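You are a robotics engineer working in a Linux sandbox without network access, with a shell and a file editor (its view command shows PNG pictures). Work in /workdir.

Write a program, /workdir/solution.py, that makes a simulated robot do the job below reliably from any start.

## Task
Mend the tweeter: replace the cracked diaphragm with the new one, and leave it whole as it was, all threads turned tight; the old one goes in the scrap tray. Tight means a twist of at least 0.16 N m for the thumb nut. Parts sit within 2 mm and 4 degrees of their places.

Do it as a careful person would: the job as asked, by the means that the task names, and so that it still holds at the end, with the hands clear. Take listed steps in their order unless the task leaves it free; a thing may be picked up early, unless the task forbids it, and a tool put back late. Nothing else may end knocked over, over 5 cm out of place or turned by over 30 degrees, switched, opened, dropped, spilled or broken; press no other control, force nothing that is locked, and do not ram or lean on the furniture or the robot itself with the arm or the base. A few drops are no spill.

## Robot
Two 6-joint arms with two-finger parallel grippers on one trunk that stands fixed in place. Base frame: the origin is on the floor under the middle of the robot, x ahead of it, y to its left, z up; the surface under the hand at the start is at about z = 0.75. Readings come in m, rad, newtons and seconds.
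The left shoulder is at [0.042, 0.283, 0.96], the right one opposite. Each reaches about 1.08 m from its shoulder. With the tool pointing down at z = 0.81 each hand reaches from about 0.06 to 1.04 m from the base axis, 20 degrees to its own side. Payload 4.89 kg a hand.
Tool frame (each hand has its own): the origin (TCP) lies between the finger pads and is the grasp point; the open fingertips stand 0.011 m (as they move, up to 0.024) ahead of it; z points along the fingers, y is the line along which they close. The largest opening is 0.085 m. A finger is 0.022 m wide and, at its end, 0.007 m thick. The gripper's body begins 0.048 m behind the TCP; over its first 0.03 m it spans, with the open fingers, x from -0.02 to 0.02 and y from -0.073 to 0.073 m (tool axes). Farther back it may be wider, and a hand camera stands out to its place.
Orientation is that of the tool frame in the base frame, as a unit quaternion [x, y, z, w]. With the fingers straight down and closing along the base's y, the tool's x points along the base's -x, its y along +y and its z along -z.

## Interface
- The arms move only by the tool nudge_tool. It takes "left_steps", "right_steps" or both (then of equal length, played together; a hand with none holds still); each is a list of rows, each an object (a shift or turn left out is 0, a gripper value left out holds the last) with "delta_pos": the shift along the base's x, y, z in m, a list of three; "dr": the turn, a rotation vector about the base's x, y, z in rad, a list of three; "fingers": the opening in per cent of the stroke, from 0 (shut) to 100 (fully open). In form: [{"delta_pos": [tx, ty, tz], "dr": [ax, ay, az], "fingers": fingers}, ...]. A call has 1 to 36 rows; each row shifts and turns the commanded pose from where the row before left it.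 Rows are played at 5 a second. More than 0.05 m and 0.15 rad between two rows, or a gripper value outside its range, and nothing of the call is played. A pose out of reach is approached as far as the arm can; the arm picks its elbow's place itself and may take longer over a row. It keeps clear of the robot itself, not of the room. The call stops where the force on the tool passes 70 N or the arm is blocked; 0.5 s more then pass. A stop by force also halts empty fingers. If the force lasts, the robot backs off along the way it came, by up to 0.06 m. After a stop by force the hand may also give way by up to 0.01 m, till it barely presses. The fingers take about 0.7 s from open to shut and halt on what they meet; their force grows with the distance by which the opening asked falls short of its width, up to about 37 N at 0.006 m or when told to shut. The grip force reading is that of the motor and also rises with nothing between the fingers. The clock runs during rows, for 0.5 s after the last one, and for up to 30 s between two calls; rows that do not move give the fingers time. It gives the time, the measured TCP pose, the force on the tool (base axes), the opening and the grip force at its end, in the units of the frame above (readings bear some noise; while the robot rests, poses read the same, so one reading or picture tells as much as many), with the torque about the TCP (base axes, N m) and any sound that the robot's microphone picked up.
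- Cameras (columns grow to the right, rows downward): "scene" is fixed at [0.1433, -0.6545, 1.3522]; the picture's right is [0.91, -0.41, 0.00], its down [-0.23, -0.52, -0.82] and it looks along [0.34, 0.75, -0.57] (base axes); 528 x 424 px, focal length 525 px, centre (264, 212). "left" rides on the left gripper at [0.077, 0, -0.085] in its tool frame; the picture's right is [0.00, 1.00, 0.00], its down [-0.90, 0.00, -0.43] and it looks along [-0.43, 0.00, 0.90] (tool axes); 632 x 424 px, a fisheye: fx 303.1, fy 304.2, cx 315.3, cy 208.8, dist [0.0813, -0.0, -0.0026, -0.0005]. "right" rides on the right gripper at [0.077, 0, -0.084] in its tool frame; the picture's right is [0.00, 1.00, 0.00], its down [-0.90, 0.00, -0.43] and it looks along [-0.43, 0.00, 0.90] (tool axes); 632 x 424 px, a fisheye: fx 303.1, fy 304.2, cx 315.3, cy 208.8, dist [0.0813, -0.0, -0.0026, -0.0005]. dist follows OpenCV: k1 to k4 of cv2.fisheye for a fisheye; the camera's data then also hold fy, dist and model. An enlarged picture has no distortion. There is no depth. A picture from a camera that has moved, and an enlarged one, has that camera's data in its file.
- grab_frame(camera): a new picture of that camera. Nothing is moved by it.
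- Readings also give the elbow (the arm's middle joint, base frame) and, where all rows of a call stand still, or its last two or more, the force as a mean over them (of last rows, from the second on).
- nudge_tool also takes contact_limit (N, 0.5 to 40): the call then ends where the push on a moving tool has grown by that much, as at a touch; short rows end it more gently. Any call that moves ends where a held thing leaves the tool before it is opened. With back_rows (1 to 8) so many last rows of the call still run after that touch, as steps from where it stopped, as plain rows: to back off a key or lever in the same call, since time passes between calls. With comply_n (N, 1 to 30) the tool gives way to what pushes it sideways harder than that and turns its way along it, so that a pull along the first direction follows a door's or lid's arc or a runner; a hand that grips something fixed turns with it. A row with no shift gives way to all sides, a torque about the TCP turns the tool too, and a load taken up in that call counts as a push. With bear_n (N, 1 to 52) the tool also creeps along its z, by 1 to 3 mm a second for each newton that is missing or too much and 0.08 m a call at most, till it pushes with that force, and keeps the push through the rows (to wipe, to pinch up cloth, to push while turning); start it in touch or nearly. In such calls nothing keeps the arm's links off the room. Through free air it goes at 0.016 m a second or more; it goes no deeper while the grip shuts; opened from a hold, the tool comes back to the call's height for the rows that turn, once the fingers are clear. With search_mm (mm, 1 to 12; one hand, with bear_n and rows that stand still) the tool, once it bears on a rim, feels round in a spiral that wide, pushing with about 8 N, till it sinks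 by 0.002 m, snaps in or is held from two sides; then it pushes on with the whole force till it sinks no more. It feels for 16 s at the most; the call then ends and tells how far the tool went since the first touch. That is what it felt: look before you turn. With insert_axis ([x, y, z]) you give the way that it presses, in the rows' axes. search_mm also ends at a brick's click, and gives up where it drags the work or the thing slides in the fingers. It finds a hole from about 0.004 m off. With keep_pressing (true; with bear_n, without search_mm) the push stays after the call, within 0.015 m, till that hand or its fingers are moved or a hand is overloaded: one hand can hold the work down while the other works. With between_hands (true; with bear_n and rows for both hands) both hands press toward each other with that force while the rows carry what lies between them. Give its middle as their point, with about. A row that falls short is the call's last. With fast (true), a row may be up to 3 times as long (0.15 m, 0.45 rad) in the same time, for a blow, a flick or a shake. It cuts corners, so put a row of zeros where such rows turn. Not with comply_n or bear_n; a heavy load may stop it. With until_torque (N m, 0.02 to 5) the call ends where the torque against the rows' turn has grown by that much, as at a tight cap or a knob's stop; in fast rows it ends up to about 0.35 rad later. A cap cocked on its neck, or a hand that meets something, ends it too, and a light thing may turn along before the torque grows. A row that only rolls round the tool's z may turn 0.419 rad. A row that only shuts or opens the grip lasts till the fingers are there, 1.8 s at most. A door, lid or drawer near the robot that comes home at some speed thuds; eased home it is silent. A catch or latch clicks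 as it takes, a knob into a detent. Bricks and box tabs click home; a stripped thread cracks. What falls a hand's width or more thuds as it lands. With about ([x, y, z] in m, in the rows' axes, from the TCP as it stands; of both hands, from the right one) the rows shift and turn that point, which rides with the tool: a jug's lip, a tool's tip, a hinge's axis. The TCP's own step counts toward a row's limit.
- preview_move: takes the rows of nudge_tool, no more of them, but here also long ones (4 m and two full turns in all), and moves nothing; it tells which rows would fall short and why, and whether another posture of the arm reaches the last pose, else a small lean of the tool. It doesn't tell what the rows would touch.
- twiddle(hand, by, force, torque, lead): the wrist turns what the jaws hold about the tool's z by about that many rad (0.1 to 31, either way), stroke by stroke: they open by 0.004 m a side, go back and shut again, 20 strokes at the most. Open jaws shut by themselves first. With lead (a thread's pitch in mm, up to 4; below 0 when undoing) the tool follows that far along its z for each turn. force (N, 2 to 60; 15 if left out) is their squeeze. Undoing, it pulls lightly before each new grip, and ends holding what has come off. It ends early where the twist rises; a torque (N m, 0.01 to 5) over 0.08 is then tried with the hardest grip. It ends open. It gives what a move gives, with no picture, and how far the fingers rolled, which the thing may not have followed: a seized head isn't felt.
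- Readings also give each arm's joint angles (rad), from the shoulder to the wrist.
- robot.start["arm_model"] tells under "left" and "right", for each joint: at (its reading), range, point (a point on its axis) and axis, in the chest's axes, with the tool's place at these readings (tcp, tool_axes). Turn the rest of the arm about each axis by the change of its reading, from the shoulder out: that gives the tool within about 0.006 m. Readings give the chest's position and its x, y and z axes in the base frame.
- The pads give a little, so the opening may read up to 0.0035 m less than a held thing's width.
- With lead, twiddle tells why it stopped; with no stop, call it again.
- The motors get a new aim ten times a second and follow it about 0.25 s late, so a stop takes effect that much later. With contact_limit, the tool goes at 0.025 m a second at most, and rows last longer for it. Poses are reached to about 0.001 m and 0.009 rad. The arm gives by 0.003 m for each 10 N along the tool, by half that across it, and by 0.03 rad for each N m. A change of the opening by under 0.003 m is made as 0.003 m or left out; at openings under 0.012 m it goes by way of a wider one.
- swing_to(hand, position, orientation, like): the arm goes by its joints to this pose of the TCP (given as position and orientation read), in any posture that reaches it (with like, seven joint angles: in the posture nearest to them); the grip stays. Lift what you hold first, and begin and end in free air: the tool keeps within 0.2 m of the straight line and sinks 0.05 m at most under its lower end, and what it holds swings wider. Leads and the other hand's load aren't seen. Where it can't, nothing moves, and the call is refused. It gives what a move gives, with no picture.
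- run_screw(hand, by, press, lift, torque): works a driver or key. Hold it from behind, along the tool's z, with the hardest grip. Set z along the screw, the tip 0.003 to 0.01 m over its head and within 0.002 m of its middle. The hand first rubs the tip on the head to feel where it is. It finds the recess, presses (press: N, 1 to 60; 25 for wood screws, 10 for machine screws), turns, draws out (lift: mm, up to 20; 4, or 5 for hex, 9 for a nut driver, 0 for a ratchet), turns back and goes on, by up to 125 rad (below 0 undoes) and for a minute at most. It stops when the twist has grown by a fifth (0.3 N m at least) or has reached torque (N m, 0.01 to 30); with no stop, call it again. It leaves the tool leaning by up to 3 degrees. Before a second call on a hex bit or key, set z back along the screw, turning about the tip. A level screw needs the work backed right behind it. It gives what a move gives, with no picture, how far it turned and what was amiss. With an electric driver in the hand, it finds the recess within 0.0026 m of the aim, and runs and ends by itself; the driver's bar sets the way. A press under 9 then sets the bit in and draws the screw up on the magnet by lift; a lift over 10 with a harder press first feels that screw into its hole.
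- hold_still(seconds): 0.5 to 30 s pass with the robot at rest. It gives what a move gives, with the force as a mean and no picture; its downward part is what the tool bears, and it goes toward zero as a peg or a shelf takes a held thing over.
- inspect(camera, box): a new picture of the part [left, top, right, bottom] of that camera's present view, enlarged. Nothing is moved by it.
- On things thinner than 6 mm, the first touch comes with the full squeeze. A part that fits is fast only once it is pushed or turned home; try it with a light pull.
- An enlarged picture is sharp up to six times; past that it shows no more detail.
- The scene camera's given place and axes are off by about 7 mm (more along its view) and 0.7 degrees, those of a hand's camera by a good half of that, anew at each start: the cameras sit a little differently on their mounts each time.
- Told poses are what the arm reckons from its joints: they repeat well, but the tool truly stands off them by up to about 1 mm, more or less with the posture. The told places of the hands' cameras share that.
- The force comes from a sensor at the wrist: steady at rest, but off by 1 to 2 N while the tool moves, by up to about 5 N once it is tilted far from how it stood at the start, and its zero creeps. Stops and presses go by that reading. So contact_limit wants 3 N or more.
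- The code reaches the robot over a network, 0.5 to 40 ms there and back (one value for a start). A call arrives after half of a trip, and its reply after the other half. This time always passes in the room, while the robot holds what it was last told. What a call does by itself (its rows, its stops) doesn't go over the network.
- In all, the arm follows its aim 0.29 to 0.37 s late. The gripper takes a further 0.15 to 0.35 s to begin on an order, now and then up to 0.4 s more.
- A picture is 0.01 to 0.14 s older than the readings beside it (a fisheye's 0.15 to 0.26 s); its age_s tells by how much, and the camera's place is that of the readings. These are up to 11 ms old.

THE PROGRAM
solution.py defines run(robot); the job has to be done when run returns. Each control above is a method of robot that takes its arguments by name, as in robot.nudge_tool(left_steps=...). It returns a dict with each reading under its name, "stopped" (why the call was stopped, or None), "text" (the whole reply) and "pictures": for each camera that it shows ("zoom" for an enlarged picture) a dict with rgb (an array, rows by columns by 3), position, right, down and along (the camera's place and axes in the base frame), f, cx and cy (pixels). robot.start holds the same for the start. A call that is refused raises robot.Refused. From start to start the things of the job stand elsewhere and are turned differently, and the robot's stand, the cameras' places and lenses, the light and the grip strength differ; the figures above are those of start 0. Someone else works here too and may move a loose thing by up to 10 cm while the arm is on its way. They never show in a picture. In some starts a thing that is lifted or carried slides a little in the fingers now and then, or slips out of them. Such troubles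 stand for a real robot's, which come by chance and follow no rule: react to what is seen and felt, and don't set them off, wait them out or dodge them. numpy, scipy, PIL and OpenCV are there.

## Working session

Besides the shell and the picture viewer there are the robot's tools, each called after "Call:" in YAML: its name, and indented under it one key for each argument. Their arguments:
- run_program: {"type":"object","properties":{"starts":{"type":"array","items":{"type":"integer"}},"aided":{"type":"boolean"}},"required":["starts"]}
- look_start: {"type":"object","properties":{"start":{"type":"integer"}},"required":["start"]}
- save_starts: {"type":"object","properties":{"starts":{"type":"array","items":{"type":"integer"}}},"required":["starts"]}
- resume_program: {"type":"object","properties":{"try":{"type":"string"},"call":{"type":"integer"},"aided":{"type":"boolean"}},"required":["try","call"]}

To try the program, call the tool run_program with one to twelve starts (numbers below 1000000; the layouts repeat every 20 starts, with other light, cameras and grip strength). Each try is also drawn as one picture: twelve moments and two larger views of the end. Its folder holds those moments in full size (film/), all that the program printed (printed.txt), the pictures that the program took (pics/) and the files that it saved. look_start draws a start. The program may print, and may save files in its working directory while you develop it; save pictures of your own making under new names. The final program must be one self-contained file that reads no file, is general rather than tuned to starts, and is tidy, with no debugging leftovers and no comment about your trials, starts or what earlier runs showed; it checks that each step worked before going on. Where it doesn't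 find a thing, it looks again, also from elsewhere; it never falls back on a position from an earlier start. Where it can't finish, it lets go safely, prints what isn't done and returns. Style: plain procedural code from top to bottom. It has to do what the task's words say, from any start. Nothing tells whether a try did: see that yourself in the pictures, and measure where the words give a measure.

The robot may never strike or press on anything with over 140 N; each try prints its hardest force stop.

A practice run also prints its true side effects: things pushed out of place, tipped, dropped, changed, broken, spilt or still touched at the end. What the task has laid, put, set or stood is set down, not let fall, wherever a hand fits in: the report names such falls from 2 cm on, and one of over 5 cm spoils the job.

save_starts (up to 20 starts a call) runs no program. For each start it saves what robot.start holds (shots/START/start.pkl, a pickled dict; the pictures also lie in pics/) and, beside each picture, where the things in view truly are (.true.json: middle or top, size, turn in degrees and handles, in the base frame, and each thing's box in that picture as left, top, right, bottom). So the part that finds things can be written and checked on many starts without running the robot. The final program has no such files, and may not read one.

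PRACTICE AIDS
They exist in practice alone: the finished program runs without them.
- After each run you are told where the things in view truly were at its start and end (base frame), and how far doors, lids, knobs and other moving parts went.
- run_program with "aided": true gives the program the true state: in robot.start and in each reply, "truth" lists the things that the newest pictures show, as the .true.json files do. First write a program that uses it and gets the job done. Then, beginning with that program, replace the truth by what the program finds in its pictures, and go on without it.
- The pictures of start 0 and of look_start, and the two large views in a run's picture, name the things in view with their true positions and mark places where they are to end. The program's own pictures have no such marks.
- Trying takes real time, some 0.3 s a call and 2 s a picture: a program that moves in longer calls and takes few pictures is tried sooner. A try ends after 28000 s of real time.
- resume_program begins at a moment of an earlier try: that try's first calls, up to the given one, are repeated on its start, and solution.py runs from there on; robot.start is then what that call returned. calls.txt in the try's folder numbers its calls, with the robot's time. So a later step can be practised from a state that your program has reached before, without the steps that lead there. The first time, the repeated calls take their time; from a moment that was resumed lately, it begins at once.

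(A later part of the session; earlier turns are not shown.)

Call:
run_program:
  starts: [66,67,68,69,74,75]
  aided: true

```text
start 66: the program ran to its end; ended at 1160 s after 753 calls; force stops 0; side effects: none; picture: runs/023_start66/film.png
truly, at the start (base frame, m): new diaphragm middle [0.387, 0.052, 0.768], turned -90.0 degrees; tweeter cover middle [0.342, 0.18, 0.822], turned -90.0 degrees; thumb nut middle [0.379, 0.18, 0.846], turned -90.0 degrees; thumb nut middle [0.324, 0.212, 0.846], turned -90.0 degrees; thumb nut middle [0.324, 0.148, 0.846], turned -90.0 degrees; scrap tray top [0.327, -0.065, 0.764], turned -90.0 degrees; tweeter leaflet middle [0.551, 0.088, 0.881], turned -90.0 degrees; heavy stapler lever middle [0.787, 0.385, 0.954], turned to -0.0 degrees (shut 0.0, open 32.0); adding machine six key middle [0.733, -0.079, 0.793], slid to -0.0 (shut 0.0, open 0.003); adding machine five key middle [0.733, -0.051, 0.793], slid to -0.0 (shut 0.0, open 0.003); adding machine minus key middle [0.733, -0.107, 0.793], slid to -0.0 (shut 0.0, open 0.003); adding machine four key middle [0.733, -0.023, 0.793], slid to -0.0 (shut 0.0, open 0.003); adding machine nine key middle [0.761, -0.079, 0.799], slid to -0.0 (shut 0.0, open 0.003); adding machine eight key middle [0.761, -0.051, 0.799], slid to -0.0 (shut 0.0, open 0.003); adding machine clear key middle [0.761, -0.107, 0.799], slid to -0.0 (shut 0.0, open 0.003); adding machine seven key middle [0.761, -0.023, 0.799], slid to -0.0 (shut 0.0, open 0.003)
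truly, at the end (base frame, m): tweeter cover middle [0.343, 0.181, 0.822], turned -90.0 degrees; thumb nut middle [0.38, 0.18, 0.846], turned -150.0 degrees; thumb nut middle [0.325, 0.213, 0.846], turned -161.0 degrees; thumb nut middle [0.324, 0.149, 0.846], turned 177.0 degrees; cracked diaphragm middle [0.319, -0.065, 0.772], turned -89.0 degrees; scrap tray top [0.327, -0.065, 0.764], turned -90.0 degrees; scrap tray middle [0.327, -0.065, 0.772], turned -90.0 degrees; wad of receipts middle [0.38, -0.62, 0.754], turned -76.0 degrees; tweeter leaflet middle [0.551, 0.088, 0.881], turned -90.0 degrees; tweeter magnet middle [0.343, 0.181, 0.804], turned -91.0 degrees; tax form middle [0.285, -0.67, 0.756], its own corners [[0.121, -0.61, 0.735], [0.186, -0.816, 0.751], [0.451, -0.73, 0.758], [0.384, -0.524, 0.758]], 100% lying open; letter middle [0.568, -0.3, 0.752], turned -178.0 degrees; letter middle [0.568, -0.3, 0.751], turned 180.0 degrees; repair work board middle [0.342, 0.18, 0.758], turned -90.0 degrees
truly, parts that move: heavy stapler lever turns from 0 (shut) to 32 (open) degrees: -0 at the start, -0 to -0 on the way, -0 at the end; adding machine six key slides from 0 (shut) to 3 (open) mm: -0 at the start, -0 to -0 on the way, -0 at the end; adding machine five key slides from 0 (shut) to 3 (open) mm: -0 at the start, -0 to -0 on the way, -0 at the end; adding machine minus key slides from 0 (shut) to 3 (open) mm: -0 at the start, -0 to -0 on the way, -0 at the end; adding machine four key slides from 0 (shut) to 3 (open) mm: -0 at the start, -0 to -0 on the way, -0 at the end; adding machine nine key slides from 0 (shut) to 3 (open) mm: -0 at the start, -0 to -0 on the way, -0 at the end; adding machine eight key slides from 0 (shut) to 3 (open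) mm: -0 at the start, -0 to -0 on the way, -0 at the end; adding machine clear key slides from 0 (shut) to 3 (open) mm: -0 at the start, -0 to -0 on the way, -0 at the end
The tweeter is mended.
t 1160.3 floor 0.7597 mount [-0.      0.0018  0.0018  0.0078  0.0063  0.003 ]

start 67: the program ran to its end; ended at 1169 s after 819 calls; force stops 0; side effects: none; picture: runs/023_start67/film.png
truly, at the start (base frame, m): new diaphragm middle [0.387, 0.002, 0.768], turned -90.0 degrees; tweeter cover middle [0.342, 0.13, 0.822], turned -90.0 degrees; thumb nut middle [0.379, 0.13, 0.846], turned -90.0 degrees; thumb nut middle [0.324, 0.162, 0.846], turned -90.0 degrees; thumb nut middle [0.324, 0.098, 0.846], turned -90.0 degrees; scrap tray top [0.327, -0.115, 0.764], turned -90.0 degrees; paper roll middle [0.525, 0.305, 0.778], turned 180.0 degrees; tweeter leaflet middle [0.55, 0.04, 0.881], turned -90.0 degrees; heavy stapler lever middle [0.787, 0.335, 0.954], turned to -0.0 degrees (shut 0.0, open 32.0); staple strip middle [0.53, 0.39, 0.755], turned -90.0 degrees; adding machine four key middle [0.733, -0.073, 0.793], slid to -0.0 (shut 0.0, open 0.003); adding machine five key middle [0.733, -0.101, 0.793], slid to -0.0 (shut 0.0, open 0.003); pencil middle [0.59, 0.475, 0.753], turned -90.0 degrees; adding machine six key middle [0.733, -0.129, 0.793], slid to -0.0 (shut 0.0, open 0.003); adding machine seven key middle [0.761, -0.073, 0.799], slid to -0.0 (shut 0.0, open 0.003); adding machine minus key middle [0.733, -0.157, 0.793], slid to -0.0 (shut 0.0, open 0.003)
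truly, at the end (base frame, m): tweeter cover middle [0.343, 0.13, 0.822], turned -91.0 degrees; thumb nut middle [0.379, 0.129, 0.846], turned 175.0 degrees; thumb nut middle [0.325, 0.162, 0.846], turned 177.0 degrees; thumb nut middle [0.323, 0.098, 0.846], turned 176.0 degrees; cracked diaphragm middle [0.323, -0.116, 0.772], turned -90.0 degrees; scrap tray top [0.327, -0.115, 0.764], turned -90.0 degrees; scrap tray middle [0.327, -0.115, 0.772], turned -90.0 degrees; tweeter leaflet middle [0.55, 0.04, 0.881], turned -90.0 degrees; wad of receipts middle [0.38, -0.67, 0.754], turned -76.0 degrees; letter middle [0.568, -0.35, 0.752], turned -178.0 degrees; letter middle [0.568, -0.35, 0.751], turned 180.0 degrees; tweeter magnet middle [0.342, 0.13, 0.804], turned -91.0 degrees; repair work board middle [0.342, 0.13, 0.758], turned -90.0 degrees; tax form middle [0.285, -0.72, 0.756], its own corners [[0.121, -0.66, 0.735], [0.186, -0.866, 0.751], [0.451, -0.78, 0.758], [0.384, -0.574, 0.758]], 100% lying open
truly, parts that move: heavy stapler lever turns from 0 (shut) to 32 (open) degrees: -0 at the start, -0 to -0 on the way, -0 at the end; adding machine four key slides from 0 (shut) to 3 (open) mm: -0 at the start, -0 to -0 on the way, -0 at the end; adding machine five key slides from 0 (shut) to 3 (open) mm: -0 at the start, -0 to -0 on the way, -0 at the end; adding machine six key slides from 0 (shut) to 3 (open) mm: -0 at the start, -0 to -0 on the way, -0 at the end; adding machine seven key slides from 0 (shut) to 3 (open) mm: -0 at the start, -0 to -0 on the way, -0 at the end; adding machine minus key slides from 0 (shut) to 3 (open) mm: -0 at the start, -0 to -0 on the way, -0 at the end; adding machine eight key slides from 0 (shut) to 3 (open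) mm: -0 at the start, -0 to -0 on the way, -0 at the end; adding machine nine key slides from 0 (shut) to 3 (open) mm: -0 at the start, -0 to -0 on the way, -0 at the end
The tweeter is mended.
t 1169.4 floor 0.7597 mount [ 0.0004  0.0001  0.0023 -0.001   0.0047 -0.0014]

start 68: the program ran to its end; ended at 1127 s after 868 calls; force stops 0; side effects: none; picture: runs/023_start68/film.png
truly, at the start (base frame, m): new diaphragm middle [0.387, 0.002, 0.768], turned -90.0 degrees; tweeter cover middle [0.342, 0.13, 0.822], turned -90.0 degrees; thumb nut middle [0.379, 0.13, 0.846], turned -90.0 degrees; thumb nut middle [0.324, 0.162, 0.846], turned -90.0 degrees; thumb nut middle [0.324, 0.098, 0.846], turned -90.0 degrees; scrap tray top [0.327, -0.115, 0.764], turned -90.0 degrees; heavy stapler lever middle [0.787, 0.335, 0.954], turned to -0.0 degrees (shut 0.0, open 32.0); tweeter leaflet middle [0.564, 0.033, 0.881], turned -90.0 degrees; paper roll middle [0.525, 0.305, 0.778], turned 180.0 degrees; staple strip middle [0.53, 0.39, 0.755], turned -90.0 degrees; pencil middle [0.59, 0.475, 0.753], turned -90.0 degrees; label printer print key middle [0.763, 0.595, 0.836], slid to -0.0 (shut 0.0, open 0.003); pencil middle [0.59, 0.499, 0.753], turned -90.0 degrees; pencil sharpener plug middle [0.946, 0.45, 0.92], turned -90.0 degrees; heavy stapler staple magazine middle [0.839, 0.335, 0.807], slid to 0.0 (shut 0.0, open 0.085); pencil middle [0.59, 0.523, 0.753], turned -90.0 degrees
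truly, at the end (base frame, m): tweeter cover middle [0.343, 0.13, 0.822], turned -90.0 degrees; thumb nut middle [0.381, 0.13, 0.852], turned 72.0 degrees; thumb nut middle [0.403, -0.032, 0.77], turned -109.0 degrees; thumb nut middle [0.281, -0.018, 0.77], turned -159.0 degrees; cracked diaphragm middle [0.321, -0.115, 0.772], turned -89.0 degrees; scrap tray top [0.327, -0.115, 0.764], turned -90.0 degrees; tweeter leaflet middle [0.564, 0.033, 0.881], turned -90.0 degrees; tweeter magnet middle [0.344, 0.13, 0.804], turned -90.0 degrees; scrap tray middle [0.327, -0.115, 0.772], turned -90.0 degrees; repair work board middle [0.342, 0.13, 0.758], turned -90.0 degrees; adding machine zero key middle [0.679, -0.101, 0.781], slid to -0.0 (shut 0.0, open 0.003); adding machine total key middle [0.679, -0.129, 0.781], slid to -0.0 (shut 0.0, open 0.003); adding machine one key middle [0.706, -0.073, 0.787], slid to -0.0 (shut 0.0, open 0.003); adding machine two key middle [0.706, -0.101, 0.787], slid to -0.0 (shut 0.0, open 0.003); paper roll middle [0.525, 0.305, 0.778], turned 180.0 degrees; adding machine three key middle [0.706, -0.129, 0.787], slid to -0.0 (shut 0.0, open 0.003)
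truly, parts that move: heavy stapler lever turns from 0 (shut) to 32 (open) degrees: -0 at the start, -0 to -0 on the way, -0 at the end; label printer print key slides from 0 (shut) to 3 (open) mm: -0 at the start, -0 to -0 on the way, -0 at the end; heavy stapler staple magazine slides from 0 (shut) to 85 (open) mm: 0 at the start, 0 to 0 on the way, 0 at the end; adding machine zero key slides from 0 (shut) to 3 (open) mm: -0 at the start, -0 to -0 on the way, -0 at the end; adding machine total key slides from 0 (shut) to 3 (open) mm: -0 at the start, -0 to -0 on the way, -0 at the end; adding machine one key slides from 0 (shut) to 3 (open) mm: -0 at the start, -0 to -0 on the way, -0 at the end; adding machine two key slides from 0 (shut) to 3 (open) mm: -0 at the start, -0 to -0 on the way, -0 at the end; adding machine three key slides from 0 (shut) to 3 (open) mm: -0 at the start, -0 to -0 on the way, -0 at the end
screw on nut 2: the fingers did not close on it
screw on nut 2: the fingers met something on the way down
screw on nut 2: the nut was not found
screw on nut 2: the nut was not found
screw on nut 2: it does not come off its stud
screw on nut 2: the nut was not found
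Stopped: could not screw on nut 2. Not done: screw on nut 2; screw on nut 3; make sure that nut 1 is tight; make sure that nut 2 is tight; make sure that nut 3 is tight; make sure that the cracked diaphragm is in the tray
t 1126.7 floor 0.7597 mount [ 0.0001  0.0002  0.0023 -0.0012 -0.0027  0.0029]

start 69: the program ran to its end; ended at 1342 s after 937 calls; force stops 0; side effects: none; picture: runs/023_start69/film.png
truly, at the start (base frame, m): new diaphragm middle [0.387, 0.002, 0.768], turned -90.0 degrees; tweeter cover middle [0.342, 0.13, 0.822], turned -90.0 degrees; thumb nut middle [0.379, 0.13, 0.846], turned -90.0 degrees; thumb nut middle [0.324, 0.162, 0.846], turned -90.0 degrees; thumb nut middle [0.324, 0.098, 0.846], turned -90.0 degrees; scrap tray top [0.327, -0.115, 0.764], turned -90.0 degrees; tweeter leaflet middle [0.545, 0.026, 0.881], turned -90.0 degrees; label printer print key middle [0.763, 0.595, 0.836], slid to -0.0 (shut 0.0, open 0.003); heavy stapler lever middle [0.787, 0.335, 0.954], turned to -0.0 degrees (shut 0.0, open 32.0); pencil middle [0.59, 0.523, 0.753], turned -90.0 degrees; pencil middle [0.59, 0.499, 0.753], turned -90.0 degrees; pencil middle [0.59, 0.547, 0.753], turned -90.0 degrees; label cassette middle [0.57, 0.62, 0.774], turned -90.0 degrees; pencil middle [0.59, 0.475, 0.753], turned -90.0 degrees; staple strip middle [0.53, 0.39, 0.755], turned -90.0 degrees; pencil sharpener middle [0.84, 0.51, 0.807], turned -90.0 degrees
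truly, at the end (base frame, m): tweeter cover middle [0.343, 0.129, 0.822], turned -92.0 degrees; thumb nut middle [0.379, 0.128, 0.846], turned 143.0 degrees; thumb nut middle [0.324, 0.162, 0.846], turned -174.0 degrees; thumb nut middle [0.323, 0.097, 0.846], turned 174.0 degrees; cracked diaphragm middle [0.322, -0.114, 0.772], turned -90.0 degrees; scrap tray top [0.327, -0.115, 0.764], turned -90.0 degrees; scrap tray middle [0.327, -0.115, 0.772], turned -90.0 degrees; tweeter leaflet middle [0.545, 0.026, 0.881], turned -90.0 degrees; wad of receipts middle [0.38, -0.67, 0.754], turned -76.0 degrees; letter middle [0.568, -0.35, 0.752], turned -178.0 degrees; letter middle [0.568, -0.35, 0.751], turned 180.0 degrees; tweeter magnet middle [0.342, 0.129, 0.804], turned -91.0 degrees; repair work board middle [0.342, 0.13, 0.758], turned -90.0 degrees; tax form middle [0.285, -0.72, 0.756], its own corners [[0.121, -0.66, 0.735], [0.186, -0.866, 0.751], [0.451, -0.78, 0.758], [0.384, -0.574, 0.758]], 100% lying open
truly, parts that move: label printer print key slides from 0 (shut) to 3 (open) mm: -0 at the start, -0 to -0 on the way, -0 at the end; heavy stapler lever turns from 0 (shut) to 32 (open) degrees: -0 at the start, -0 to -0 on the way, -0 at the end; adding machine zero key slides from 0 (shut) to 3 (open) mm: -0 at the start, -0 to -0 on the way, -0 at the end; adding machine total key slides from 0 (shut) to 3 (open) mm: -0 at the start, -0 to -0 on the way, -0 at the end; adding machine one key slides from 0 (shut) to 3 (open) mm: -0 at the start, -0 to -0 on the way, -0 at the end; adding machine two key slides from 0 (shut) to 3 (open) mm: -0 at the start, -0 to -0 on the way, -0 at the end; adding machine three key slides from 0 (shut) to 3 (open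) mm: -0 at the start, -0 to -0 on the way, -0 at the end; adding machine four key slides from 0 (shut) to 3 (open) mm: -0 at the start, -0 to -0 on the way, -0 at the end
fit the ring: it does not go into its place
The tweeter is mended.
t 1342.3 floor 0.7597 mount [-0.0001 -0.0028 -0.0022 -0.0022  0.004   0.0015]

start 74: the program ran to its end; ended at 1117 s after 797 calls; force stops 0; side effects: none; picture: runs/023_start74/film.png
truly, at the start (base frame, m): new diaphragm middle [0.387, 0.002, 0.768], turned -90.0 degrees; tweeter cover middle [0.342, 0.13, 0.822], turned -90.0 degrees; thumb nut middle [0.379, 0.13, 0.846], turned -90.0 degrees; thumb nut middle [0.324, 0.162, 0.846], turned -90.0 degrees; thumb nut middle [0.324, 0.098, 0.846], turned -90.0 degrees; scrap tray top [0.327, -0.115, 0.764], turned -90.0 degrees; heavy stapler lever middle [0.787, 0.335, 0.954], turned to -0.0 degrees (shut 0.0, open 32.0); tweeter leaflet middle [0.548, 0.011, 0.881], turned -90.0 degrees; adding machine total key middle [0.679, -0.129, 0.781], slid to -0.0 (shut 0.0, open 0.003); adding machine zero key middle [0.679, -0.101, 0.781], slid to -0.0 (shut 0.0, open 0.003); adding machine three key middle [0.706, -0.129, 0.787], slid to -0.0 (shut 0.0, open 0.003); label printer print key middle [0.763, 0.595, 0.836], slid to -0.0 (shut 0.0, open 0.003); adding machine two key middle [0.706, -0.101, 0.787], slid to -0.0 (shut 0.0, open 0.003); adding machine plus key middle [0.706, -0.157, 0.787], slid to -0.0 (shut 0.0, open 0.003); adding machine one key middle [0.706, -0.073, 0.787], slid to -0.0 (shut 0.0, open 0.003); adding machine six key middle [0.733, -0.129, 0.793], slid to -0.0 (shut 0.0, open 0.003)
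truly, at the end (base frame, m): tweeter cover middle [0.343, 0.129, 0.822], turned -90.0 degrees; thumb nut middle [0.379, 0.129, 0.846], turned 175.0 degrees; thumb nut middle [0.324, 0.161, 0.846], turned 176.0 degrees; thumb nut middle [0.323, 0.097, 0.846], turned 178.0 degrees; cracked diaphragm middle [0.322, -0.116, 0.772], turned -90.0 degrees; scrap tray top [0.327, -0.115, 0.764], turned -90.0 degrees; scrap tray middle [0.327, -0.115, 0.772], turned -90.0 degrees; tweeter leaflet middle [0.548, 0.011, 0.881], turned -90.0 degrees; wad of receipts middle [0.38, -0.67, 0.754], turned -76.0 degrees; letter middle [0.568, -0.35, 0.752], turned -178.0 degrees; letter middle [0.568, -0.35, 0.751], turned 180.0 degrees; tweeter magnet middle [0.342, 0.129, 0.804], turned -91.0 degrees; repair work board middle [0.342, 0.13, 0.758], turned -90.0 degrees; tax form middle [0.285, -0.72, 0.756], its own corners [[0.121, -0.66, 0.735], [0.186, -0.866, 0.751], [0.451, -0.78, 0.758], [0.384, -0.574, 0.758]], 100% lying open
truly, parts that move: heavy stapler lever turns from 0 (shut) to 32 (open) degrees: -0 at the start, -0 to -0 on the way, -0 at the end; adding machine total key slides from 0 (shut) to 3 (open) mm: -0 at the start, -0 to -0 on the way, -0 at the end; adding machine zero key slides from 0 (shut) to 3 (open) mm: -0 at the start, -0 to -0 on the way, -0 at the end; adding machine three key slides from 0 (shut) to 3 (open) mm: -0 at the start, -0 to -0 on the way, -0 at the end; label printer print key slides from 0 (shut) to 3 (open) mm: -0 at the start, -0 to -0 on the way, -0 at the end; adding machine two key slides from 0 (shut) to 3 (open) mm: -0 at the start, -0 to -0 on the way, -0 at the end; adding machine plus key slides from 0 (shut) to 3 (open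) mm: -0 at the start, -0 to -0 on the way, -0 at the end; adding machine one key slides from 0 (shut) to 3 (open) mm: -0 at the start, -0 to -0 on the way, -0 at the end
The tweeter is mended.
t 1117.0 floor 0.7593 mount [-0.0005 -0.0021 -0.0002 -0.0033 -0.0053 -0.0037]

start 75: the program ran to its end; ended at 1214 s after 800 calls; force stops 0; side effects: none; picture: runs/023_start75/film.png
truly, at the start (base frame, m): new diaphragm middle [0.387, 0.052, 0.768], turned -90.0 degrees; tweeter cover middle [0.342, 0.18, 0.822], turned -90.0 degrees; thumb nut middle [0.379, 0.18, 0.846], turned -90.0 degrees; thumb nut middle [0.324, 0.212, 0.846], turned -90.0 degrees; thumb nut middle [0.324, 0.148, 0.846], turned -90.0 degrees; scrap tray top [0.327, -0.065, 0.764], turned -90.0 degrees; tweeter leaflet middle [0.55, 0.09, 0.881], turned -90.0 degrees; heavy stapler lever middle [0.787, 0.385, 0.954], turned to -0.0 degrees (shut 0.0, open 32.0); pencil middle [0.59, 0.525, 0.753], turned -90.0 degrees; pencil middle [0.59, 0.549, 0.753], turned -90.0 degrees; pencil middle [0.59, 0.573, 0.753], turned -90.0 degrees; pencil middle [0.59, 0.597, 0.753], turned -90.0 degrees; staple strip middle [0.53, 0.44, 0.755], turned -90.0 degrees; label cassette middle [0.57, 0.67, 0.774], turned -90.0 degrees; label printer print key middle [0.763, 0.645, 0.836], slid to -0.0 (shut 0.0, open 0.003); adding machine one key middle [0.706, -0.023, 0.787], slid to -0.0 (shut 0.0, open 0.003)
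truly, at the end (base frame, m): tweeter cover middle [0.343, 0.179, 0.822], turned -90.0 degrees; thumb nut middle [0.379, 0.179, 0.846], turned -138.0 degrees; thumb nut middle [0.324, 0.211, 0.846], turned -175.0 degrees; thumb nut middle [0.323, 0.147, 0.846], turned -137.0 degrees; cracked diaphragm middle [0.322, -0.067, 0.772], turned -90.0 degrees; scrap tray top [0.327, -0.065, 0.764], turned -90.0 degrees; scrap tray middle [0.327, -0.065, 0.772], turned -90.0 degrees; tweeter leaflet middle [0.55, 0.09, 0.881], turned -90.0 degrees; wad of receipts middle [0.38, -0.62, 0.754], turned -76.0 degrees; tweeter magnet middle [0.342, 0.179, 0.804], turned -91.0 degrees; tax form middle [0.285, -0.67, 0.756], its own corners [[0.121, -0.61, 0.735], [0.186, -0.816, 0.751], [0.451, -0.73, 0.758], [0.384, -0.524, 0.758]], 100% lying open; letter middle [0.568, -0.3, 0.752], turned -178.0 degrees; letter middle [0.568, -0.3, 0.751], turned 180.0 degrees; repair work board middle [0.342, 0.18, 0.758], turned -90.0 degrees
truly, parts that move: heavy stapler lever turns from 0 (shut) to 32 (open) degrees: -0 at the start, -0 to -0 on the way, -0 at the end; label printer print key slides from 0 (shut) to 3 (open) mm: -0 at the start, -0 to -0 on the way, -0 at the end; adding machine one key slides from 0 (shut) to 3 (open) mm: -0 at the start, -0 to -0 on the way, -0 at the end; adding machine four key slides from 0 (shut) to 3 (open) mm: -0 at the start, -0 to -0 on the way, -0 at the end; adding machine five key slides from 0 (shut) to 3 (open) mm: -0 at the start, -0 to -0 on the way, -0 at the end; adding machine six key slides from 0 (shut) to 3 (open) mm: -0 at the start, -0 to -0 on the way, -0 at the end; adding machine seven key slides from 0 (shut) to 3 (open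) mm: -0 at the start, -0 to -0 on the way, -0 at the end; adding machine eight key slides from 0 (shut) to 3 (open) mm: -0 at the start, -0 to -0 on the way, -0 at the end
fit the ring: the fingers did not close on it
The tweeter is mended.
t 1214.2 floor 0.7598 mount [-0.002  -0.0004 -0.0051 -0.0019  0.0078  0.0029]
```

```bash
cd /workdir && grep "VICTIM\|TROUBLE\|LEAN .* 0\.[1-9][0-9]* " runs/023_*/log.txt | cut -c1-160; grep -n "^==\|TROUBLE" runs/023_start68/log.txt | tail -22
```

```text
runs/023_start66/log.txt:VICTIM cover [0.29   0.4245 0.7597]
runs/023_start66/log.txt:LEAN cover 0.15 -0.011706314489211375
runs/023_start66/log.txt:LEAN cover 0.15 -0.004344604036934232
runs/023_start67/log.txt:VICTIM nut [0.2519 0.3755 0.7597]
runs/023_start67/log.txt:LEAN nut 0.28 0.0
runs/023_start67/log.txt:LEAN nut 0.28 0.0
runs/023_start68/log.txt:VICTIM nut [0.2522 0.3244 0.7597]
runs/023_start68/log.txt:LEAN nut 0.28 0.0
runs/023_start68/log.txt:LEAN nut 0.28 0.0
runs/023_start68/log.txt:TROUBLE in screw_on/fetch/squeeze the fingers did not close on it
runs/023_start68/log.txt:TROUBLE in screw_on/fetch/reach_for the fingers met something on the way down
runs/023_start68/log.txt:TROUBLE in search the nut was not found
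runs/023_start68/log.txt:TROUBLE in search the nut was not found
runs/023_start68/log.txt:TROUBLE in screw_on/fetch/unscrew it does not come off its stud
runs/023_start68/log.txt:TROUBLE in search the nut was not found
runs/023_start69/log.txt:VICTIM pad [0.2628 0.4047 0.7597]
runs/023_start69/log.txt:TROUBLE in put_on/insert it does not go into its place
runs/023_start69/log.txt:LEAN pad 0.28 0.0
runs/023_start69/log.txt:LEAN pad 0.28 0.0
runs/023_start74/log.txt:VICTIM nut [0.2533 0.4045 0.7593]
runs/023_start74/log.txt:LEAN nut 0.28 0.0
runs/023_start74/log.txt:LEAN nut 0.28 0.0
runs/023_start75/log.txt:VICTIM pad [0.2612 0.3518 0.7598]
runs/023_start75/log.txt:TROUBLE in put_on/fetch/squeeze the fingers did not close on it
runs/023_start75/log.txt:LEAN ring 0.15 0.0
runs/023_start75/log.txt:LEAN ring 0.15 0.0
runs/023_start75/log.txt:LEAN pad 0.28 0.0
runs/023_start75/log.txt:LEAN pad 0.28 0.0
1:== get_ready ['new diaphragm'] t 0.0
46:== take_off ['nut'] t 49.3
98:== take_off ['nut'] t 140.6
158:== take_off ['nut'] t 237.7
224:== take_off ['cover'] t 338.1
250:== take_off ['pad'] t 365.5
282:== take_off ['ring'] t 396.9
323:== scrap ['cracked diaphragm'] t 430.9
352:== put_on ['new diaphragm'] t 461.1
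386:== put_on ['ring'] t 494.2
440:== put_on ['pad'] t 541.5
475:== put_on ['cover'] t 574.4
510:== screw_on ['nut'] t 607.6
651:== screw_on ['nut'] t 773.0
669:TROUBLE in screw_on/fetch/squeeze the fingers did not close on it
758:== screw_on ['nut'] t 843.7
768:TROUBLE in screw_on/fetch/reach_for the fingers met something on the way down
851:TROUBLE in search the nut was not found
933:TROUBLE in search the nut was not found
950:== screw_on ['nut'] t 956.4
1011:TROUBLE in screw_on/fetch/unscrew it does not come off its stud
1100:TROUBLE in search the nut was not found
```

```bash
cd /workdir && sed -n '651,860p' runs/023_start68/log.txt | grep -v "look_from_both_sides t=\|NONE truth" | cut -c1-420
```

```text
== screw_on ['nut'] t 773.0
   preview [0.3195 0.0161] every row is in reach
LEAN nut 0.0 0.25
  screw_on/look_from_above t=774.1 d=[-55.8  -3.    0. ] w=[0.    0.002 0.002]   -> p=[0.3243 0.1622 0.9298] q6=0.407 F=[0.7, 0.4, -0.2] Tz=0.01 gap=0.0327 g=0.0  
  screw_on/look_from_above t=775.3 d=[ -0.3  -0.5 -10.1] w=[ 0.002 -0.004 -0.006]   -> p=[0.3234 0.1608 0.9198] q6=0.407 F=[0.5, 0.4, 0.0] Tz=0.01 gap=0.0327 g=0.1  
   pic 70 inspect
   see stud pic 70 0.02s  | q=0.90 [0.3237 0.1619 0.7597] [0. 0. 0.] col=[] err=[-18.3  31.9  -0.3] yaw=0.0 tilt=0 | q=0.60 [0.3213 0.168  0.7597] [0. 0. 0.] col=[] err=[-20.7  38.   -0.3] yaw=0.0 tilt=0
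  reach_for/look_from_above t=777.2 d=[  -0.9 -144.7   -0.1] w=[0.    0.002 0.   ]   -> p=[0.3227 0.0165 0.9195] q6=0.712 F=[0.5, 0.6, -0.2] Tz=-0.01 gap=0.0327 g=0.0  
   pic 71 inspect
   see nut pic 71 0.02s  | q=0.93 [0.323  0.0156 0.7597] [0. 0. 0.] col=[35.41  0.87] err=[ 1.  -0.4 -0.3] yaw=-69.0 tilt=0
   preview [0.32   0.0156] every row is in reach
LEAN nut 0.0 0.25
  reach_for/release      t=778.0 d=[0. 0. 0.] w=[0 0 0] [33.0]  -> p=[0.3228 0.0166 0.9196] q6=0.712 F=[0.8, 0.4, -0.4] Tz=0.0 gap=0.0327 g=0.2  
  fetch/reach_for        t=778.8 d=[0. 0. 0.] w=[0.   0.   0.25]   -> p=[0.3228 0.0166 0.9196] q6=0.963 F=[0.7, 0.5, 0.2] Tz=0.0 gap=0.0327 g=0.1  
  fetch/reach_for        t=779.6 d=[ 0.2 -1.   0.1] w=[-0.     0.002  0.001]   -> p=[0.3229 0.0156 0.9198] q6=0.962 F=[0.5, 0.6, 0.1] Tz=0.0 gap=0.0327 g=0.0  
  fetch/reach_for        t=785.2 d=[   0.     0.  -123.6] w=[0. 0. 0.]  [5] -> p=[0.323  0.0158 0.7967] q6=0.962 F=[0.6, 0.0, 0.1] Tz=0.01 gap=0.0327 g=0.1  
  fetch/squeeze          t=786.5 d=[0. 0. 0.] w=[0 0 0] [18.0]  -> p=[0.3231 0.0158 0.7967] q6=0.956 F=[0.5, 0.1, 0.2] Tz=0.0 gap=0.0177 g=0.0  
  squeeze/release        t=787.9 d=[0. 0. 0.] w=[0 0 0] [33.0]  -> p=[0.3231 0.0158 0.7967] q6=0.956 F=[0.8, 0.2, -0.1] Tz=0.0 gap=0.0327 g=0.1  
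TROUBLE in screw_on/fetch/squeeze the fingers did not close on it
  withdraw               t=789.1 d=[0. 0. 0.] w=[0 0 0] [40.7]  -> p=[0.3231 0.0158 0.7967] q6=0.956 F=[0.9, 0.0, -0.2] Tz=0.0 gap=0.0408 g=0.1  
  withdraw               t=794.7 d=[  0.   0. 123.] w=[0. 0. 0.]  [15] -> p=[0.323  0.0159 0.919 ] q6=0.958 F=[0.1, 0.5, -0.9] Tz=-0.02 gap=0.0408 g=0.1  
  search                 t=795.9 d=[ 0.   0.  50.7] w=[0. 0. 0.]   -> p=[0.3231 0.0159 0.9697] q6=0.958 F=[0.6, 0.2, -0.6] Tz=-0.01 gap=0.0408 g=0.0  
  search                 t=796.7 d=[0. 0. 0.] w=[ 0.     0.    -0.249]   -> p=[0.323  0.0159 0.9696] q6=0.712 F=[0.6, 0.1, -0.3] Tz=0.0 gap=0.0408 g=0.1  
  search                 t=797.9 d=[ 0.  -0.3  0.1] w=[ 0.    -0.008 -0.004]   -> p=[0.3229 0.0159 0.9697] q6=0.709 F=[0.3, 0.0, -0.1] Tz=0.01 gap=0.0408 g=0.0  
   pic 72 grab_frame
   see nut pic 72 0.18s  | q=0.89 [ 0.2808 -0.0177  0.7597] [0. 0. 0.] col=[37.06  0.83] err=[-0.2  0.3 -0.3] yaw=-69.0 tilt=0 | q=0.77 [0.6033 0.0163 0.7597] [0. 0. 0.] col=[37.28  0.63] err=[200.3  48.3  -0.3] yaw=-19.0 tilt=180 | q=0.59 [ 0.3973 -0.0301  0.7597] [0. 0. 0.] col=[34.14  0.89] err=[-5.7  1.9 -0.3] yaw=-19.0 tilt=180
   pic 73 inspect
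   pic 74 inspect
   see nut pic 73 0.06s  | q=0.67 [ 0.403  -0.0319  0.7493] [0. 0. 0.] col=[35.04  0.85] err=[ -0.    0.1 -10.7] yaw=-19.0 tilt=180
   pic 75 inspect
   pic 76 inspect
   see nut pic 75 0.10s  | q=0.43 [0.3021 0.1117 0.8029] [0.  0.  0.1] col=[37.88  0.34] err=[-76.9 -18.3 -33.1] yaw=268.0 tilt=0 | q=0.43 [0.3069 0.131  0.7921] [0.  0.  0.1] col=[31.07  0.32] err=[-72.1   1.  -43.9] yaw=268.0 tilt=0
   see nut pic 75 0.04s  | q=0.44 [0.3795 0.1297 0.8218] [0.  0.  0.1] col=[31.12  0.71] err=[  0.5  -0.3 -14.2] yaw=268.0 tilt=0
   see nut pic 75 0.03s  | q=0.46 [0.3749 0.1276 0.8296] [0.  0.  0.1] col=[40.52  0.67] err=[-4.1 -2.4 -6.4] yaw=268.0 tilt=0
   see nut pic 75 0.04s  | q=0.46 [0.3007 0.1024 0.8419] [0.  0.  0.1] col=[46.83  0.3 ] err=[-78.3 -27.6   5.9] yaw=268.0 tilt=0
  search                 t=807.0 d=[ 0.   0.  99.9] w=[0. 0. 0.]   -> p=[0.3422 0.1649 1.0293] q6=0.377 F=[0.4, 0.2, -0.5] Tz=0.02 gap=0.0408 g=0.0  
  search                 t=808.6 d=[ 0.3 84.8  0.4] w=[ 0.002 -0.002 -0.006]   -> p=[0.3427 0.2494 1.0298] q6=0.12 F=[0.2, 0.1, 0.0] Tz=0.0 gap=0.0408 g=0.0  
   pic 77 grab_frame
   see nut pic 77 0.20s  | q=0.65 [ 0.2809 -0.0171  0.7597] [0. 0. 0.] col=[38.44  0.8 ] err=[-0.1  0.9 -0.3] yaw=-69.0 tilt=0 | q=0.62 [ 0.3985 -0.0224  0.7597] [0. 0. 0.] col=[36.17  0.82] err=[-4.5  9.6 -0.3] yaw=-19.0 tilt=180 | q=0.51 [0.4124 0.0984 0.7597] [0. 0. 0.] col=[37.23  0.81] err=[ 33.4 -31.6 -76.3] yaw=268.0 tilt=0
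   pic 78 inspect
   pic 79 inspect
   see nut pic 78 0.05s  | q=0.69 [ 0.4033 -0.0318  0.7486] [0. 0. 0.] col=[35.56  0.84] err=[  0.3   0.2 -11.4] yaw=-19.0 tilt=180
   pic 80 inspect
   pic 81 inspect
   pic 82 inspect
   pic 83 inspect
   see nut pic 82 0.11s  | q=0.44 [0.3871 0.1163 0.8061] [0.  0.  0.1] col=[37.2   0.38] err=[  8.1 -13.7 -29.9] yaw=268.0 tilt=0 | q=0.44 [0.2975 0.1214 0.8049] [0.  0.  0.1] col=[38.89  0.32] err=[-81.5  -8.6 -31.1] yaw=268.0 tilt=0 | q=0.44 [0.3884 0.134  0.8059] [0.  0.  0.1] col=[46.19  0.67] err=[  9.4   4.  -30.1] yaw=268.0 tilt=0
  search                 t=821.8 d=[  0.    0.  100.3] w=[0. 0. 0.]   -> p=[0.3427 0.1647 1.0307] q6=0.367 F=[0.7, 0.6, -0.3] Tz=-0.01 gap=0.0408 g=0.1  
  search                 t=823.6 d=[  -0.2 -155.    -1. ] w=[ 0.008 -0.002  0.004]   -> p=[0.3419 0.0093 1.0292] q6=0.696 F=[0.3, 0.3, -0.6] Tz=0.0 gap=0.0408 g=0.1  
   pic 84 grab_frame
   see nut pic 84 0.16s  | q=0.73 [ 0.2804 -0.0179  0.7597] [0. 0. 0.] col=[36.95  0.84] err=[-0.6  0.1 -0.3] yaw=-69.0 tilt=0 | q=0.72 [ 0.6142 -0.0369  0.7597] [0. 0. 0.] col=[37.1   0.61] err=[211.2  -4.9  -0.3] yaw=-19.0 tilt=180 | q=0.65 [0.629  0.0591 0.7597] [0. 0. 0.] col=[37.22  0.64] err=[226.   91.1  -0.3] yaw=-19.0 tilt=180
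   pic 85 inspect
   pic 86 inspect
   see nut pic 85 0.04s  | q=0.69 [ 0.4029 -0.0318  0.7496] [0. 0. 0.] col=[34.94  0.84] err=[ -0.1   0.2 -10.4] yaw=-19.0 tilt=180
   pic 87 inspect
   pic 88 inspect
   see nut pic 87 0.06s  | q=0.44 [0.3057 0.1304 0.7978] [0.  0.  0.1] col=[28.56  0.31] err=[-73.3   0.4 -38.2] yaw=268.0 tilt=0
   see nut pic 87 0.04s  | q=0.43 [0.3862 0.1318 0.8114] [0.  0.  0.1] col=[40.73  0.8 ] err=[  7.2   1.8 -24.6] yaw=268.0 tilt=0
  search                 t=832.8 d=[ 0.   0.  99.8] w=[0. 0. 0.]   -> p=[0.3421 0.1647 1.0296] q6=0.375 F=[0.6, 0.5, -0.4] Tz=-0.02 gap=0.0408 g=0.1  
  search                 t=834.0 d=[  0.4 -35.    0.1] w=[ 0.006 -0.004 -0.004]   -> p=[0.3428 0.1294 1.03  ] q6=0.459 F=[0.3, 0.7, 0.0] Tz=0.01 gap=0.0408 g=0.1  
   pic 89 grab_frame
   see nut pic 89 0.17s  | q=0.59 [ 0.2808 -0.0179  0.7597] [0. 0. 0.] col=[38.02  0.77] err=[-0.2  0.1 -0.3] yaw=-69.0 tilt=0 | q=0.59 [ 0.399  -0.0271  0.7597] [0. 0. 0.] col=[37.21  0.82] err=[-4.   4.9 -0.3] yaw=-19.0 tilt=180 | q=0.59 [ 0.3111 -0.1122  0.7597] [0. 0. 0.] col=[25.95  0.78] err=[ 30.1 -94.2  -0.3] yaw=-69.0 tilt=0
   pic 90 inspect
   pic 91 inspect
   see nut pic 90 0.06s  | q=0.69 [ 0.4029 -0.0317  0.7489] [0. 0. 0.] col=[34.93  0.85] err=[ -0.1   0.3 -11.1] yaw=-19.0 tilt=180
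   pic 92 inspect
   pic 93 inspect
   see nut pic 92 0.09s  | q=0.52 [0.3811 0.1179 0.8113] [0.  0.  0.1] col=[35.28  0.44] err=[  2.1 -12.1 -24.7] yaw=268.0 tilt=0
   see nut pic 92 0.11s  | q=0.44 [0.2981 0.1121 0.8161] [0.  0.  0.1] col=[31.96  0.31] err=[-80.9 -17.9 -19.9] yaw=268.0 tilt=0
   see nut pic 92 0.06s  | q=0.44 [0.2968 0.1106 0.8262] [0.  0.  0.1] col=[24.48  0.3 ] err=[-82.2 -19.4  -9.8] yaw=268.0 tilt=0
   see nut pic 92 0.04s  | q=0.43 [0.3641 0.1169 0.8359] [0.  0.  0.1] col=[27.82  0.43] err=[-14.9 -13.1  -0.1] yaw=268.0 tilt=0
== screw_on ['nut'] t 843.7
  reach_for/look_from_above t=845.2 d=[ 38.7 -46.6   0. ] w=[-0.002  0.004 -0.006]   -> p=[0.381  0.1179 0.9303] q6=0.443 F=[0.2, 0.8, -0.1] Tz=0.01 gap=0.0408 g=0.0  
  reach_for/look_from_above t=846.4 d=[  0.1   0.  -10.6] w=[-0.004  0.     0.004]   -> p=[0.3811 0.1179 0.9197] q6=0.45 F=[0.4, 0.3, 0.0] Tz=0.03 gap=0.0408 g=0.1  
   pic 94 inspect
   see nut pic 94 0.04s  | q=0.44 [0.3925 0.1305 0.8113] [0.  0.  0.1] col=[34.65  0.86] err=[ 13.5   0.5 -24.7] yaw=268.0 tilt=0
   preview [0.3895 0.1305] every row is in reach
LEAN nut 0.0 0.0
  reach_for/release      t=847.7 d=[0. 0. 0.] w=[0 0 0] [33.0]  -> p=[0.381  0.1179 0.9197] q6=0.45 F=[0.5, 0.3, -0.1] Tz=0.03 gap=0.0327 g=0.0  
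  fetch/reach_for        t=848.5 d=[11.5 12.6  0. ] w=[ 0.     0.002 -0.004]   -> p=[0.393  0.1304 0.9198] q6=0.403 F=[0.1, 0.4, 0.0] Tz=0.02 gap=0.0327 g=0.1  
  fetch/reach_for        t=852.0 d=[  0.   0. -72.] w=[0. 0. 0.]  [5] -> p=[0.3932 0.1304 0.8591] q6=0.403 F=[0.9, 0.3, 0.5] Tz=0.0 gap=0.0327 g=0.2 STOP stopped in row 15 (left hand): the force on the tool changed by as much as was asked; the commanded pose now lies on the row's line, as far  
TROUBLE in screw_on/fetch/reach_for the fingers met something on the way down
  withdraw               t=853.2 d=[0. 0. 0.] w=[0 0 0] [40.7]  -> p=[0.3931 0.1304 0.8591] q6=0.403 F=[0.3, 0.4, -0.1] Tz=0.01 gap=0.0408 g=0.1  
  withdraw               t=856.4 d=[ 0.   0.  60.6] w=[0. 0. 0.]  [15] -> p=[0.3926 0.1308 0.9198] q6=0.403 F=[0.5, 0.1, -0.9] Tz=-0.01 gap=0.0408 g=0.1  
  search                 t=857.4 d=[ 0.   0.  49.9] w=[0. 0. 0.]   -> p=[0.3923 0.1308 0.9694] q6=0.403 F=[0.5, 0.5, -0.6] Tz=0.0 gap=0.0408 g=0.0  
  search                 t=858.6 d=[ 0.2 -0.3  0.3] w=[0.002 0.002 0.004]   -> p=[0.3935 0.1299 0.9693] q6=0.412 F=[0.1, 0.5, -0.7] Tz=0.0 gap=0.0408 g=0.2  
   pic 95 grab_frame
   see nut pic 95 0.23s  | q=0.80 [ 0.2813 -0.0175  0.7597] [0. 0. 0.] col=[39.56  0.76] err=[ 0.3  0.5 -0.3] yaw=-69.0 tilt=0 | q=0.49 [ 0.5767 -0.0119  0.7597] [0. 0. 0.] col=[35.02  0.67] err=[173.7  20.1  -0.3] yaw=-19.0 tilt=180 | q=0.46 [ 0.2114 -0.2022  0.7597] [0. 0. 0.] col=[33.87  0.59] err=[ -69.6 -184.2   -0.3] yaw=-69.0 tilt=0
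   pic 96 inspect
   pic 97 inspect
   see nut pic 96 0.08s  | q=0.43 [0.2991 0.1114 0.8091] [0.  0.  0.1] col=[37.26  0.32] err=[-79.9 -18.6 -26.9] yaw=268.0 tilt=0
   see nut pic 96 0.05s  | q=0.45 [0.304  0.1246 0.8168] [0.  0.  0.1] col=[31.84  0.32] err=[-75.   -5.4 -19.2] yaw=268.0 tilt=0
   see nut pic 96 0.04s  | q=0.46 [0.3804 0.1297 0.8206] [0.  0.  0.1] col=[43.97  0.71] err=[  1.4  -0.3 -15.4] yaw=268.0 tilt=0
   see nut pic 96 0.07s  | q=0.45 [0.2962 0.1093 0.8362] [0.  0.  0.1] col=[30.08  0.33] err=[-82.8 -20.7   0.2] yaw=268.0 tilt=0
   see nut pic 96 0.05s  | q=0.43 [0.3671 0.1257 0.8434] [0.  0.  0.1] col=[46.75  0.8 ] err=[-11.9  -4.3   7.4] yaw=268.0 tilt=0
  search                 t=864.7 d=[  0.    0.  100.3] w=[0. 0. 0.]   -> p=[0.3416 0.165  1.0301] q6=0.375 F=[0.4, 0.4, -0.6] Tz=0.0 gap=0.0408 g=0.2  
  search                 t=866.3 d=[ 0.9 84.7 -0.4] w=[-0.002  0.004  0.002]   -> p=[0.3431 0.2493 1.0297] q6=0.131 F=[0.6, 0.6, -0.7] Tz=0.0 gap=0.0408 g=0.0  
   pic 98 grab_frame
   see nut pic 98 0.21s  | q=0.69 [ 0.2832 -0.0186  0.7597] [0. 0. 0.] col=[38.24  0.8 ] err=[ 2.2 -0.6 -0.3] yaw=-69.0 tilt=0 | q=0.58 [ 0.4007 -0.0226  0.7597] [0. 0. 0.] col=[33.66  0.84] err=[-2.3  9.4 -0.3] yaw=-19.0 tilt=180 | q=0.47 [0.2039 0.2248 0.7597] [0. 0. 0.] col=[27.67  0.33] err=[-175.1   94.8  -76.3] yaw=268.0 tilt=0
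   pic 99 inspect
   pic 100 inspect
   see nut pic 99 0.04s  | q=0.44 [0.3061 0.1353 0.7951] [0.  0.  0.1] col=[28.36  0.32] err=[-72.9   5.3 -40.9] yaw=268.0 tilt=0
   pic 101 inspect
   pic 102 inspect
   see nut pic 101 0.10s  | q=0.74 [ 0.403  -0.0321  0.7489] [0. 0. 0.] col=[36.    0.86] err=[  0.   -0.1 -11.1] yaw=-19.0 tilt=180
  search                 t=876.3 d=[ 0.   0.  99.6] w=[0. 0. 0.]   -> p=[0.4005 0.0131 1.0295] q6=0.623 F=[0.3, 0.6, -0.5] Tz=0.01 gap=0.0408 g=0.1  
  search                 t=877.7 d=[-58.   -3.4   0.2] w=[ 0.006  0.002 -0.006]   -> p=[0.3425 0.0099 1.03  ] q6=0.695 F=[0.7, 0.3, -0.2] Tz=-0.02 gap=0.0408 g=0.1  
   pic 103 grab_frame
   see nut pic 103 0.17s  | q=0.72 [0.6281 0.0594 0.7597] [0. 0. 0.] col=[36.67  0.64] err=[225.1  91.4  -0.3] yaw=-19.0 tilt=180 | q=0.62 [ 0.6132 -0.0359  0.7597] [0. 0. 0.] col=[37.61  0.61] err=[210.2  -3.9  -0.3] yaw=-19.0 tilt=180 | q=0.60 [ 0.2802 -0.0177  0.7597] [0. 0. 0.] col=[37.62  0.83] err=[-0.8  0.3 -0.3] yaw=-69.0 tilt=0
   pic 104 inspect
   pic 105 inspect
   see nut pic 104 0.03s  | q=0.45 [0.3912 0.1338 0.8023] [0.  0.  0.1] col=[34.06  0.61] err=[ 12.2   3.8 -33.7] yaw=268.0 tilt=0
   pic 106 inspect
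   pic 107 inspect
   see nut pic 106 0.09s  | q=0.69 [ 0.4034 -0.0319  0.7479] [0. 0. 0.] col=[35.21  0.85] err=[  0.4   0.1 -12.1] yaw=-19.0 tilt=180
  search                 t=887.7 d=[  0.    0.  100.1] w=[0. 0. 0.]   -> p=[0.3957 0.0051 1.0303] q6=0.637 F=[0.2, 0.3, -0.6] Tz=-0.01 gap=0.0408 g=0.0  
  search                 t=889.5 d=[-53.2 124.6  -0.6] w=[0.    0.004 0.002]   -> p=[0.3428 0.1293 1.0297] q6=0.461 F=[0.6, 0.2, -0.2] Tz=0.0 gap=0.0408 g=0.1  
   pic 108 grab_frame
   see nut pic 108 0.18s  | q=0.68 [ 0.2803 -0.0175  0.7597] [0. 0. 0.] col=[37.9   0.78] err=[-0.7  0.5 -0.3] yaw=-69.0 tilt=0 | q=0.59 [ 0.3106 -0.1118  0.7597] [0. 0. 0.] col=[26.86  0.78] err=[ 29.6 -93.8  -0.3] yaw=-69.0 tilt=0 | q=0.56 [ 0.398  -0.0267  0.7597] [0. 0. 0.] col=[36.2  0.8] err=[-5.   5.3 -0.3] yaw=-19.0 tilt=180
   pic 109 inspect
   pic 110 inspect
   see nut pic 109 0.04s  | q=0.43 [0.2977 0.1207 0.805 ] [0.  0.  0.1] col=[30.42  0.33] err=[-81.3  -9.3 -31. ] yaw=268.0 tilt=0
   see nut pic 109 0.09s  | q=0.45 [0.2962 0.1145 0.8241] [0.  0.  0.1] col=[29.38  0.34] err=[-82.8 -15.5 -11.9] yaw=268.0 tilt=0
   see nut pic 109 0.07s  | q=0.43 [0.2941 0.1115 0.8458] [0.  0.  0.1] col=[29.24  0.35] err=[-84.9 -18.5   9.8] yaw=268.0 tilt=0
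   pic 111 inspect
   pic 112 inspect
   see nut pic 111 0.39s  | q=0.46 [ 0.3095 -0.1152  0.7624] [0. 0. 0.] col=[20.37  0.8 ] err=[ 28.5 -97.2   2.4] yaw=-69.0 tilt=0
   pic 113 inspect
   pic 114 inspect
   see nut pic 113 0.10s  | q=0.68 [ 0.4032 -0.0316  0.749 ] [0. 0. 0.] col=[34.97  0.83] err=[  0.2   0.4 -11. ] yaw=-19.0 tilt=180
TROUBLE in search the nut was not found
  withdraw               t=902.6 d=[0. 0. 0.] w=[0 0 0] [48.8]  -> p=[0.3974 0.0075 0.9294] q6=0.625 F=[0.5, 0.1, -0.1] Tz=0.01 gap=0.0489 g=0.1  
  search                 t=903.6 d=[ 0.   0.  40.3] w=[0. 0. 0.]   -> p=[0.3973 0.0078 0.9698] q6=0.625 F=[0.1, 0.8, -0.1] Tz=-0.01 gap=0.0489 g=0.1  
  search                 t=905.4 d=[ -4.8 122.7  -0.1] w=[0.004 0.002 0.006]   -> p=[0.3925 0.1304 0.9698] q6=0.41 F=[0.2, 0.0, -0.2] Tz=0.0 gap=0.0489 g=0.0  
   pic 115 grab_frame
   see nut pic 115 0.25s  | q=0.88 [ 0.2808 -0.0172  0.7597] [0. 0. 0.] col=[39.39  0.75] err=[-0.2  0.8 -0.3] yaw=-69.0 tilt=0 | q=0.54 [ 0.5603 -0.0622  0.7597] [0. 0. 0.] col=[36.06  0.57] err=[157.3 -30.2  -0.3] yaw=-19.0 tilt=180 | q=0.46 [ 0.3996 -0.0255  0.7597] [0. 0. 0.] col=[37.2   0.85] err=[-3.4  6.5 -0.3] yaw=-19.0 tilt=180
   pic 116 inspect
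```

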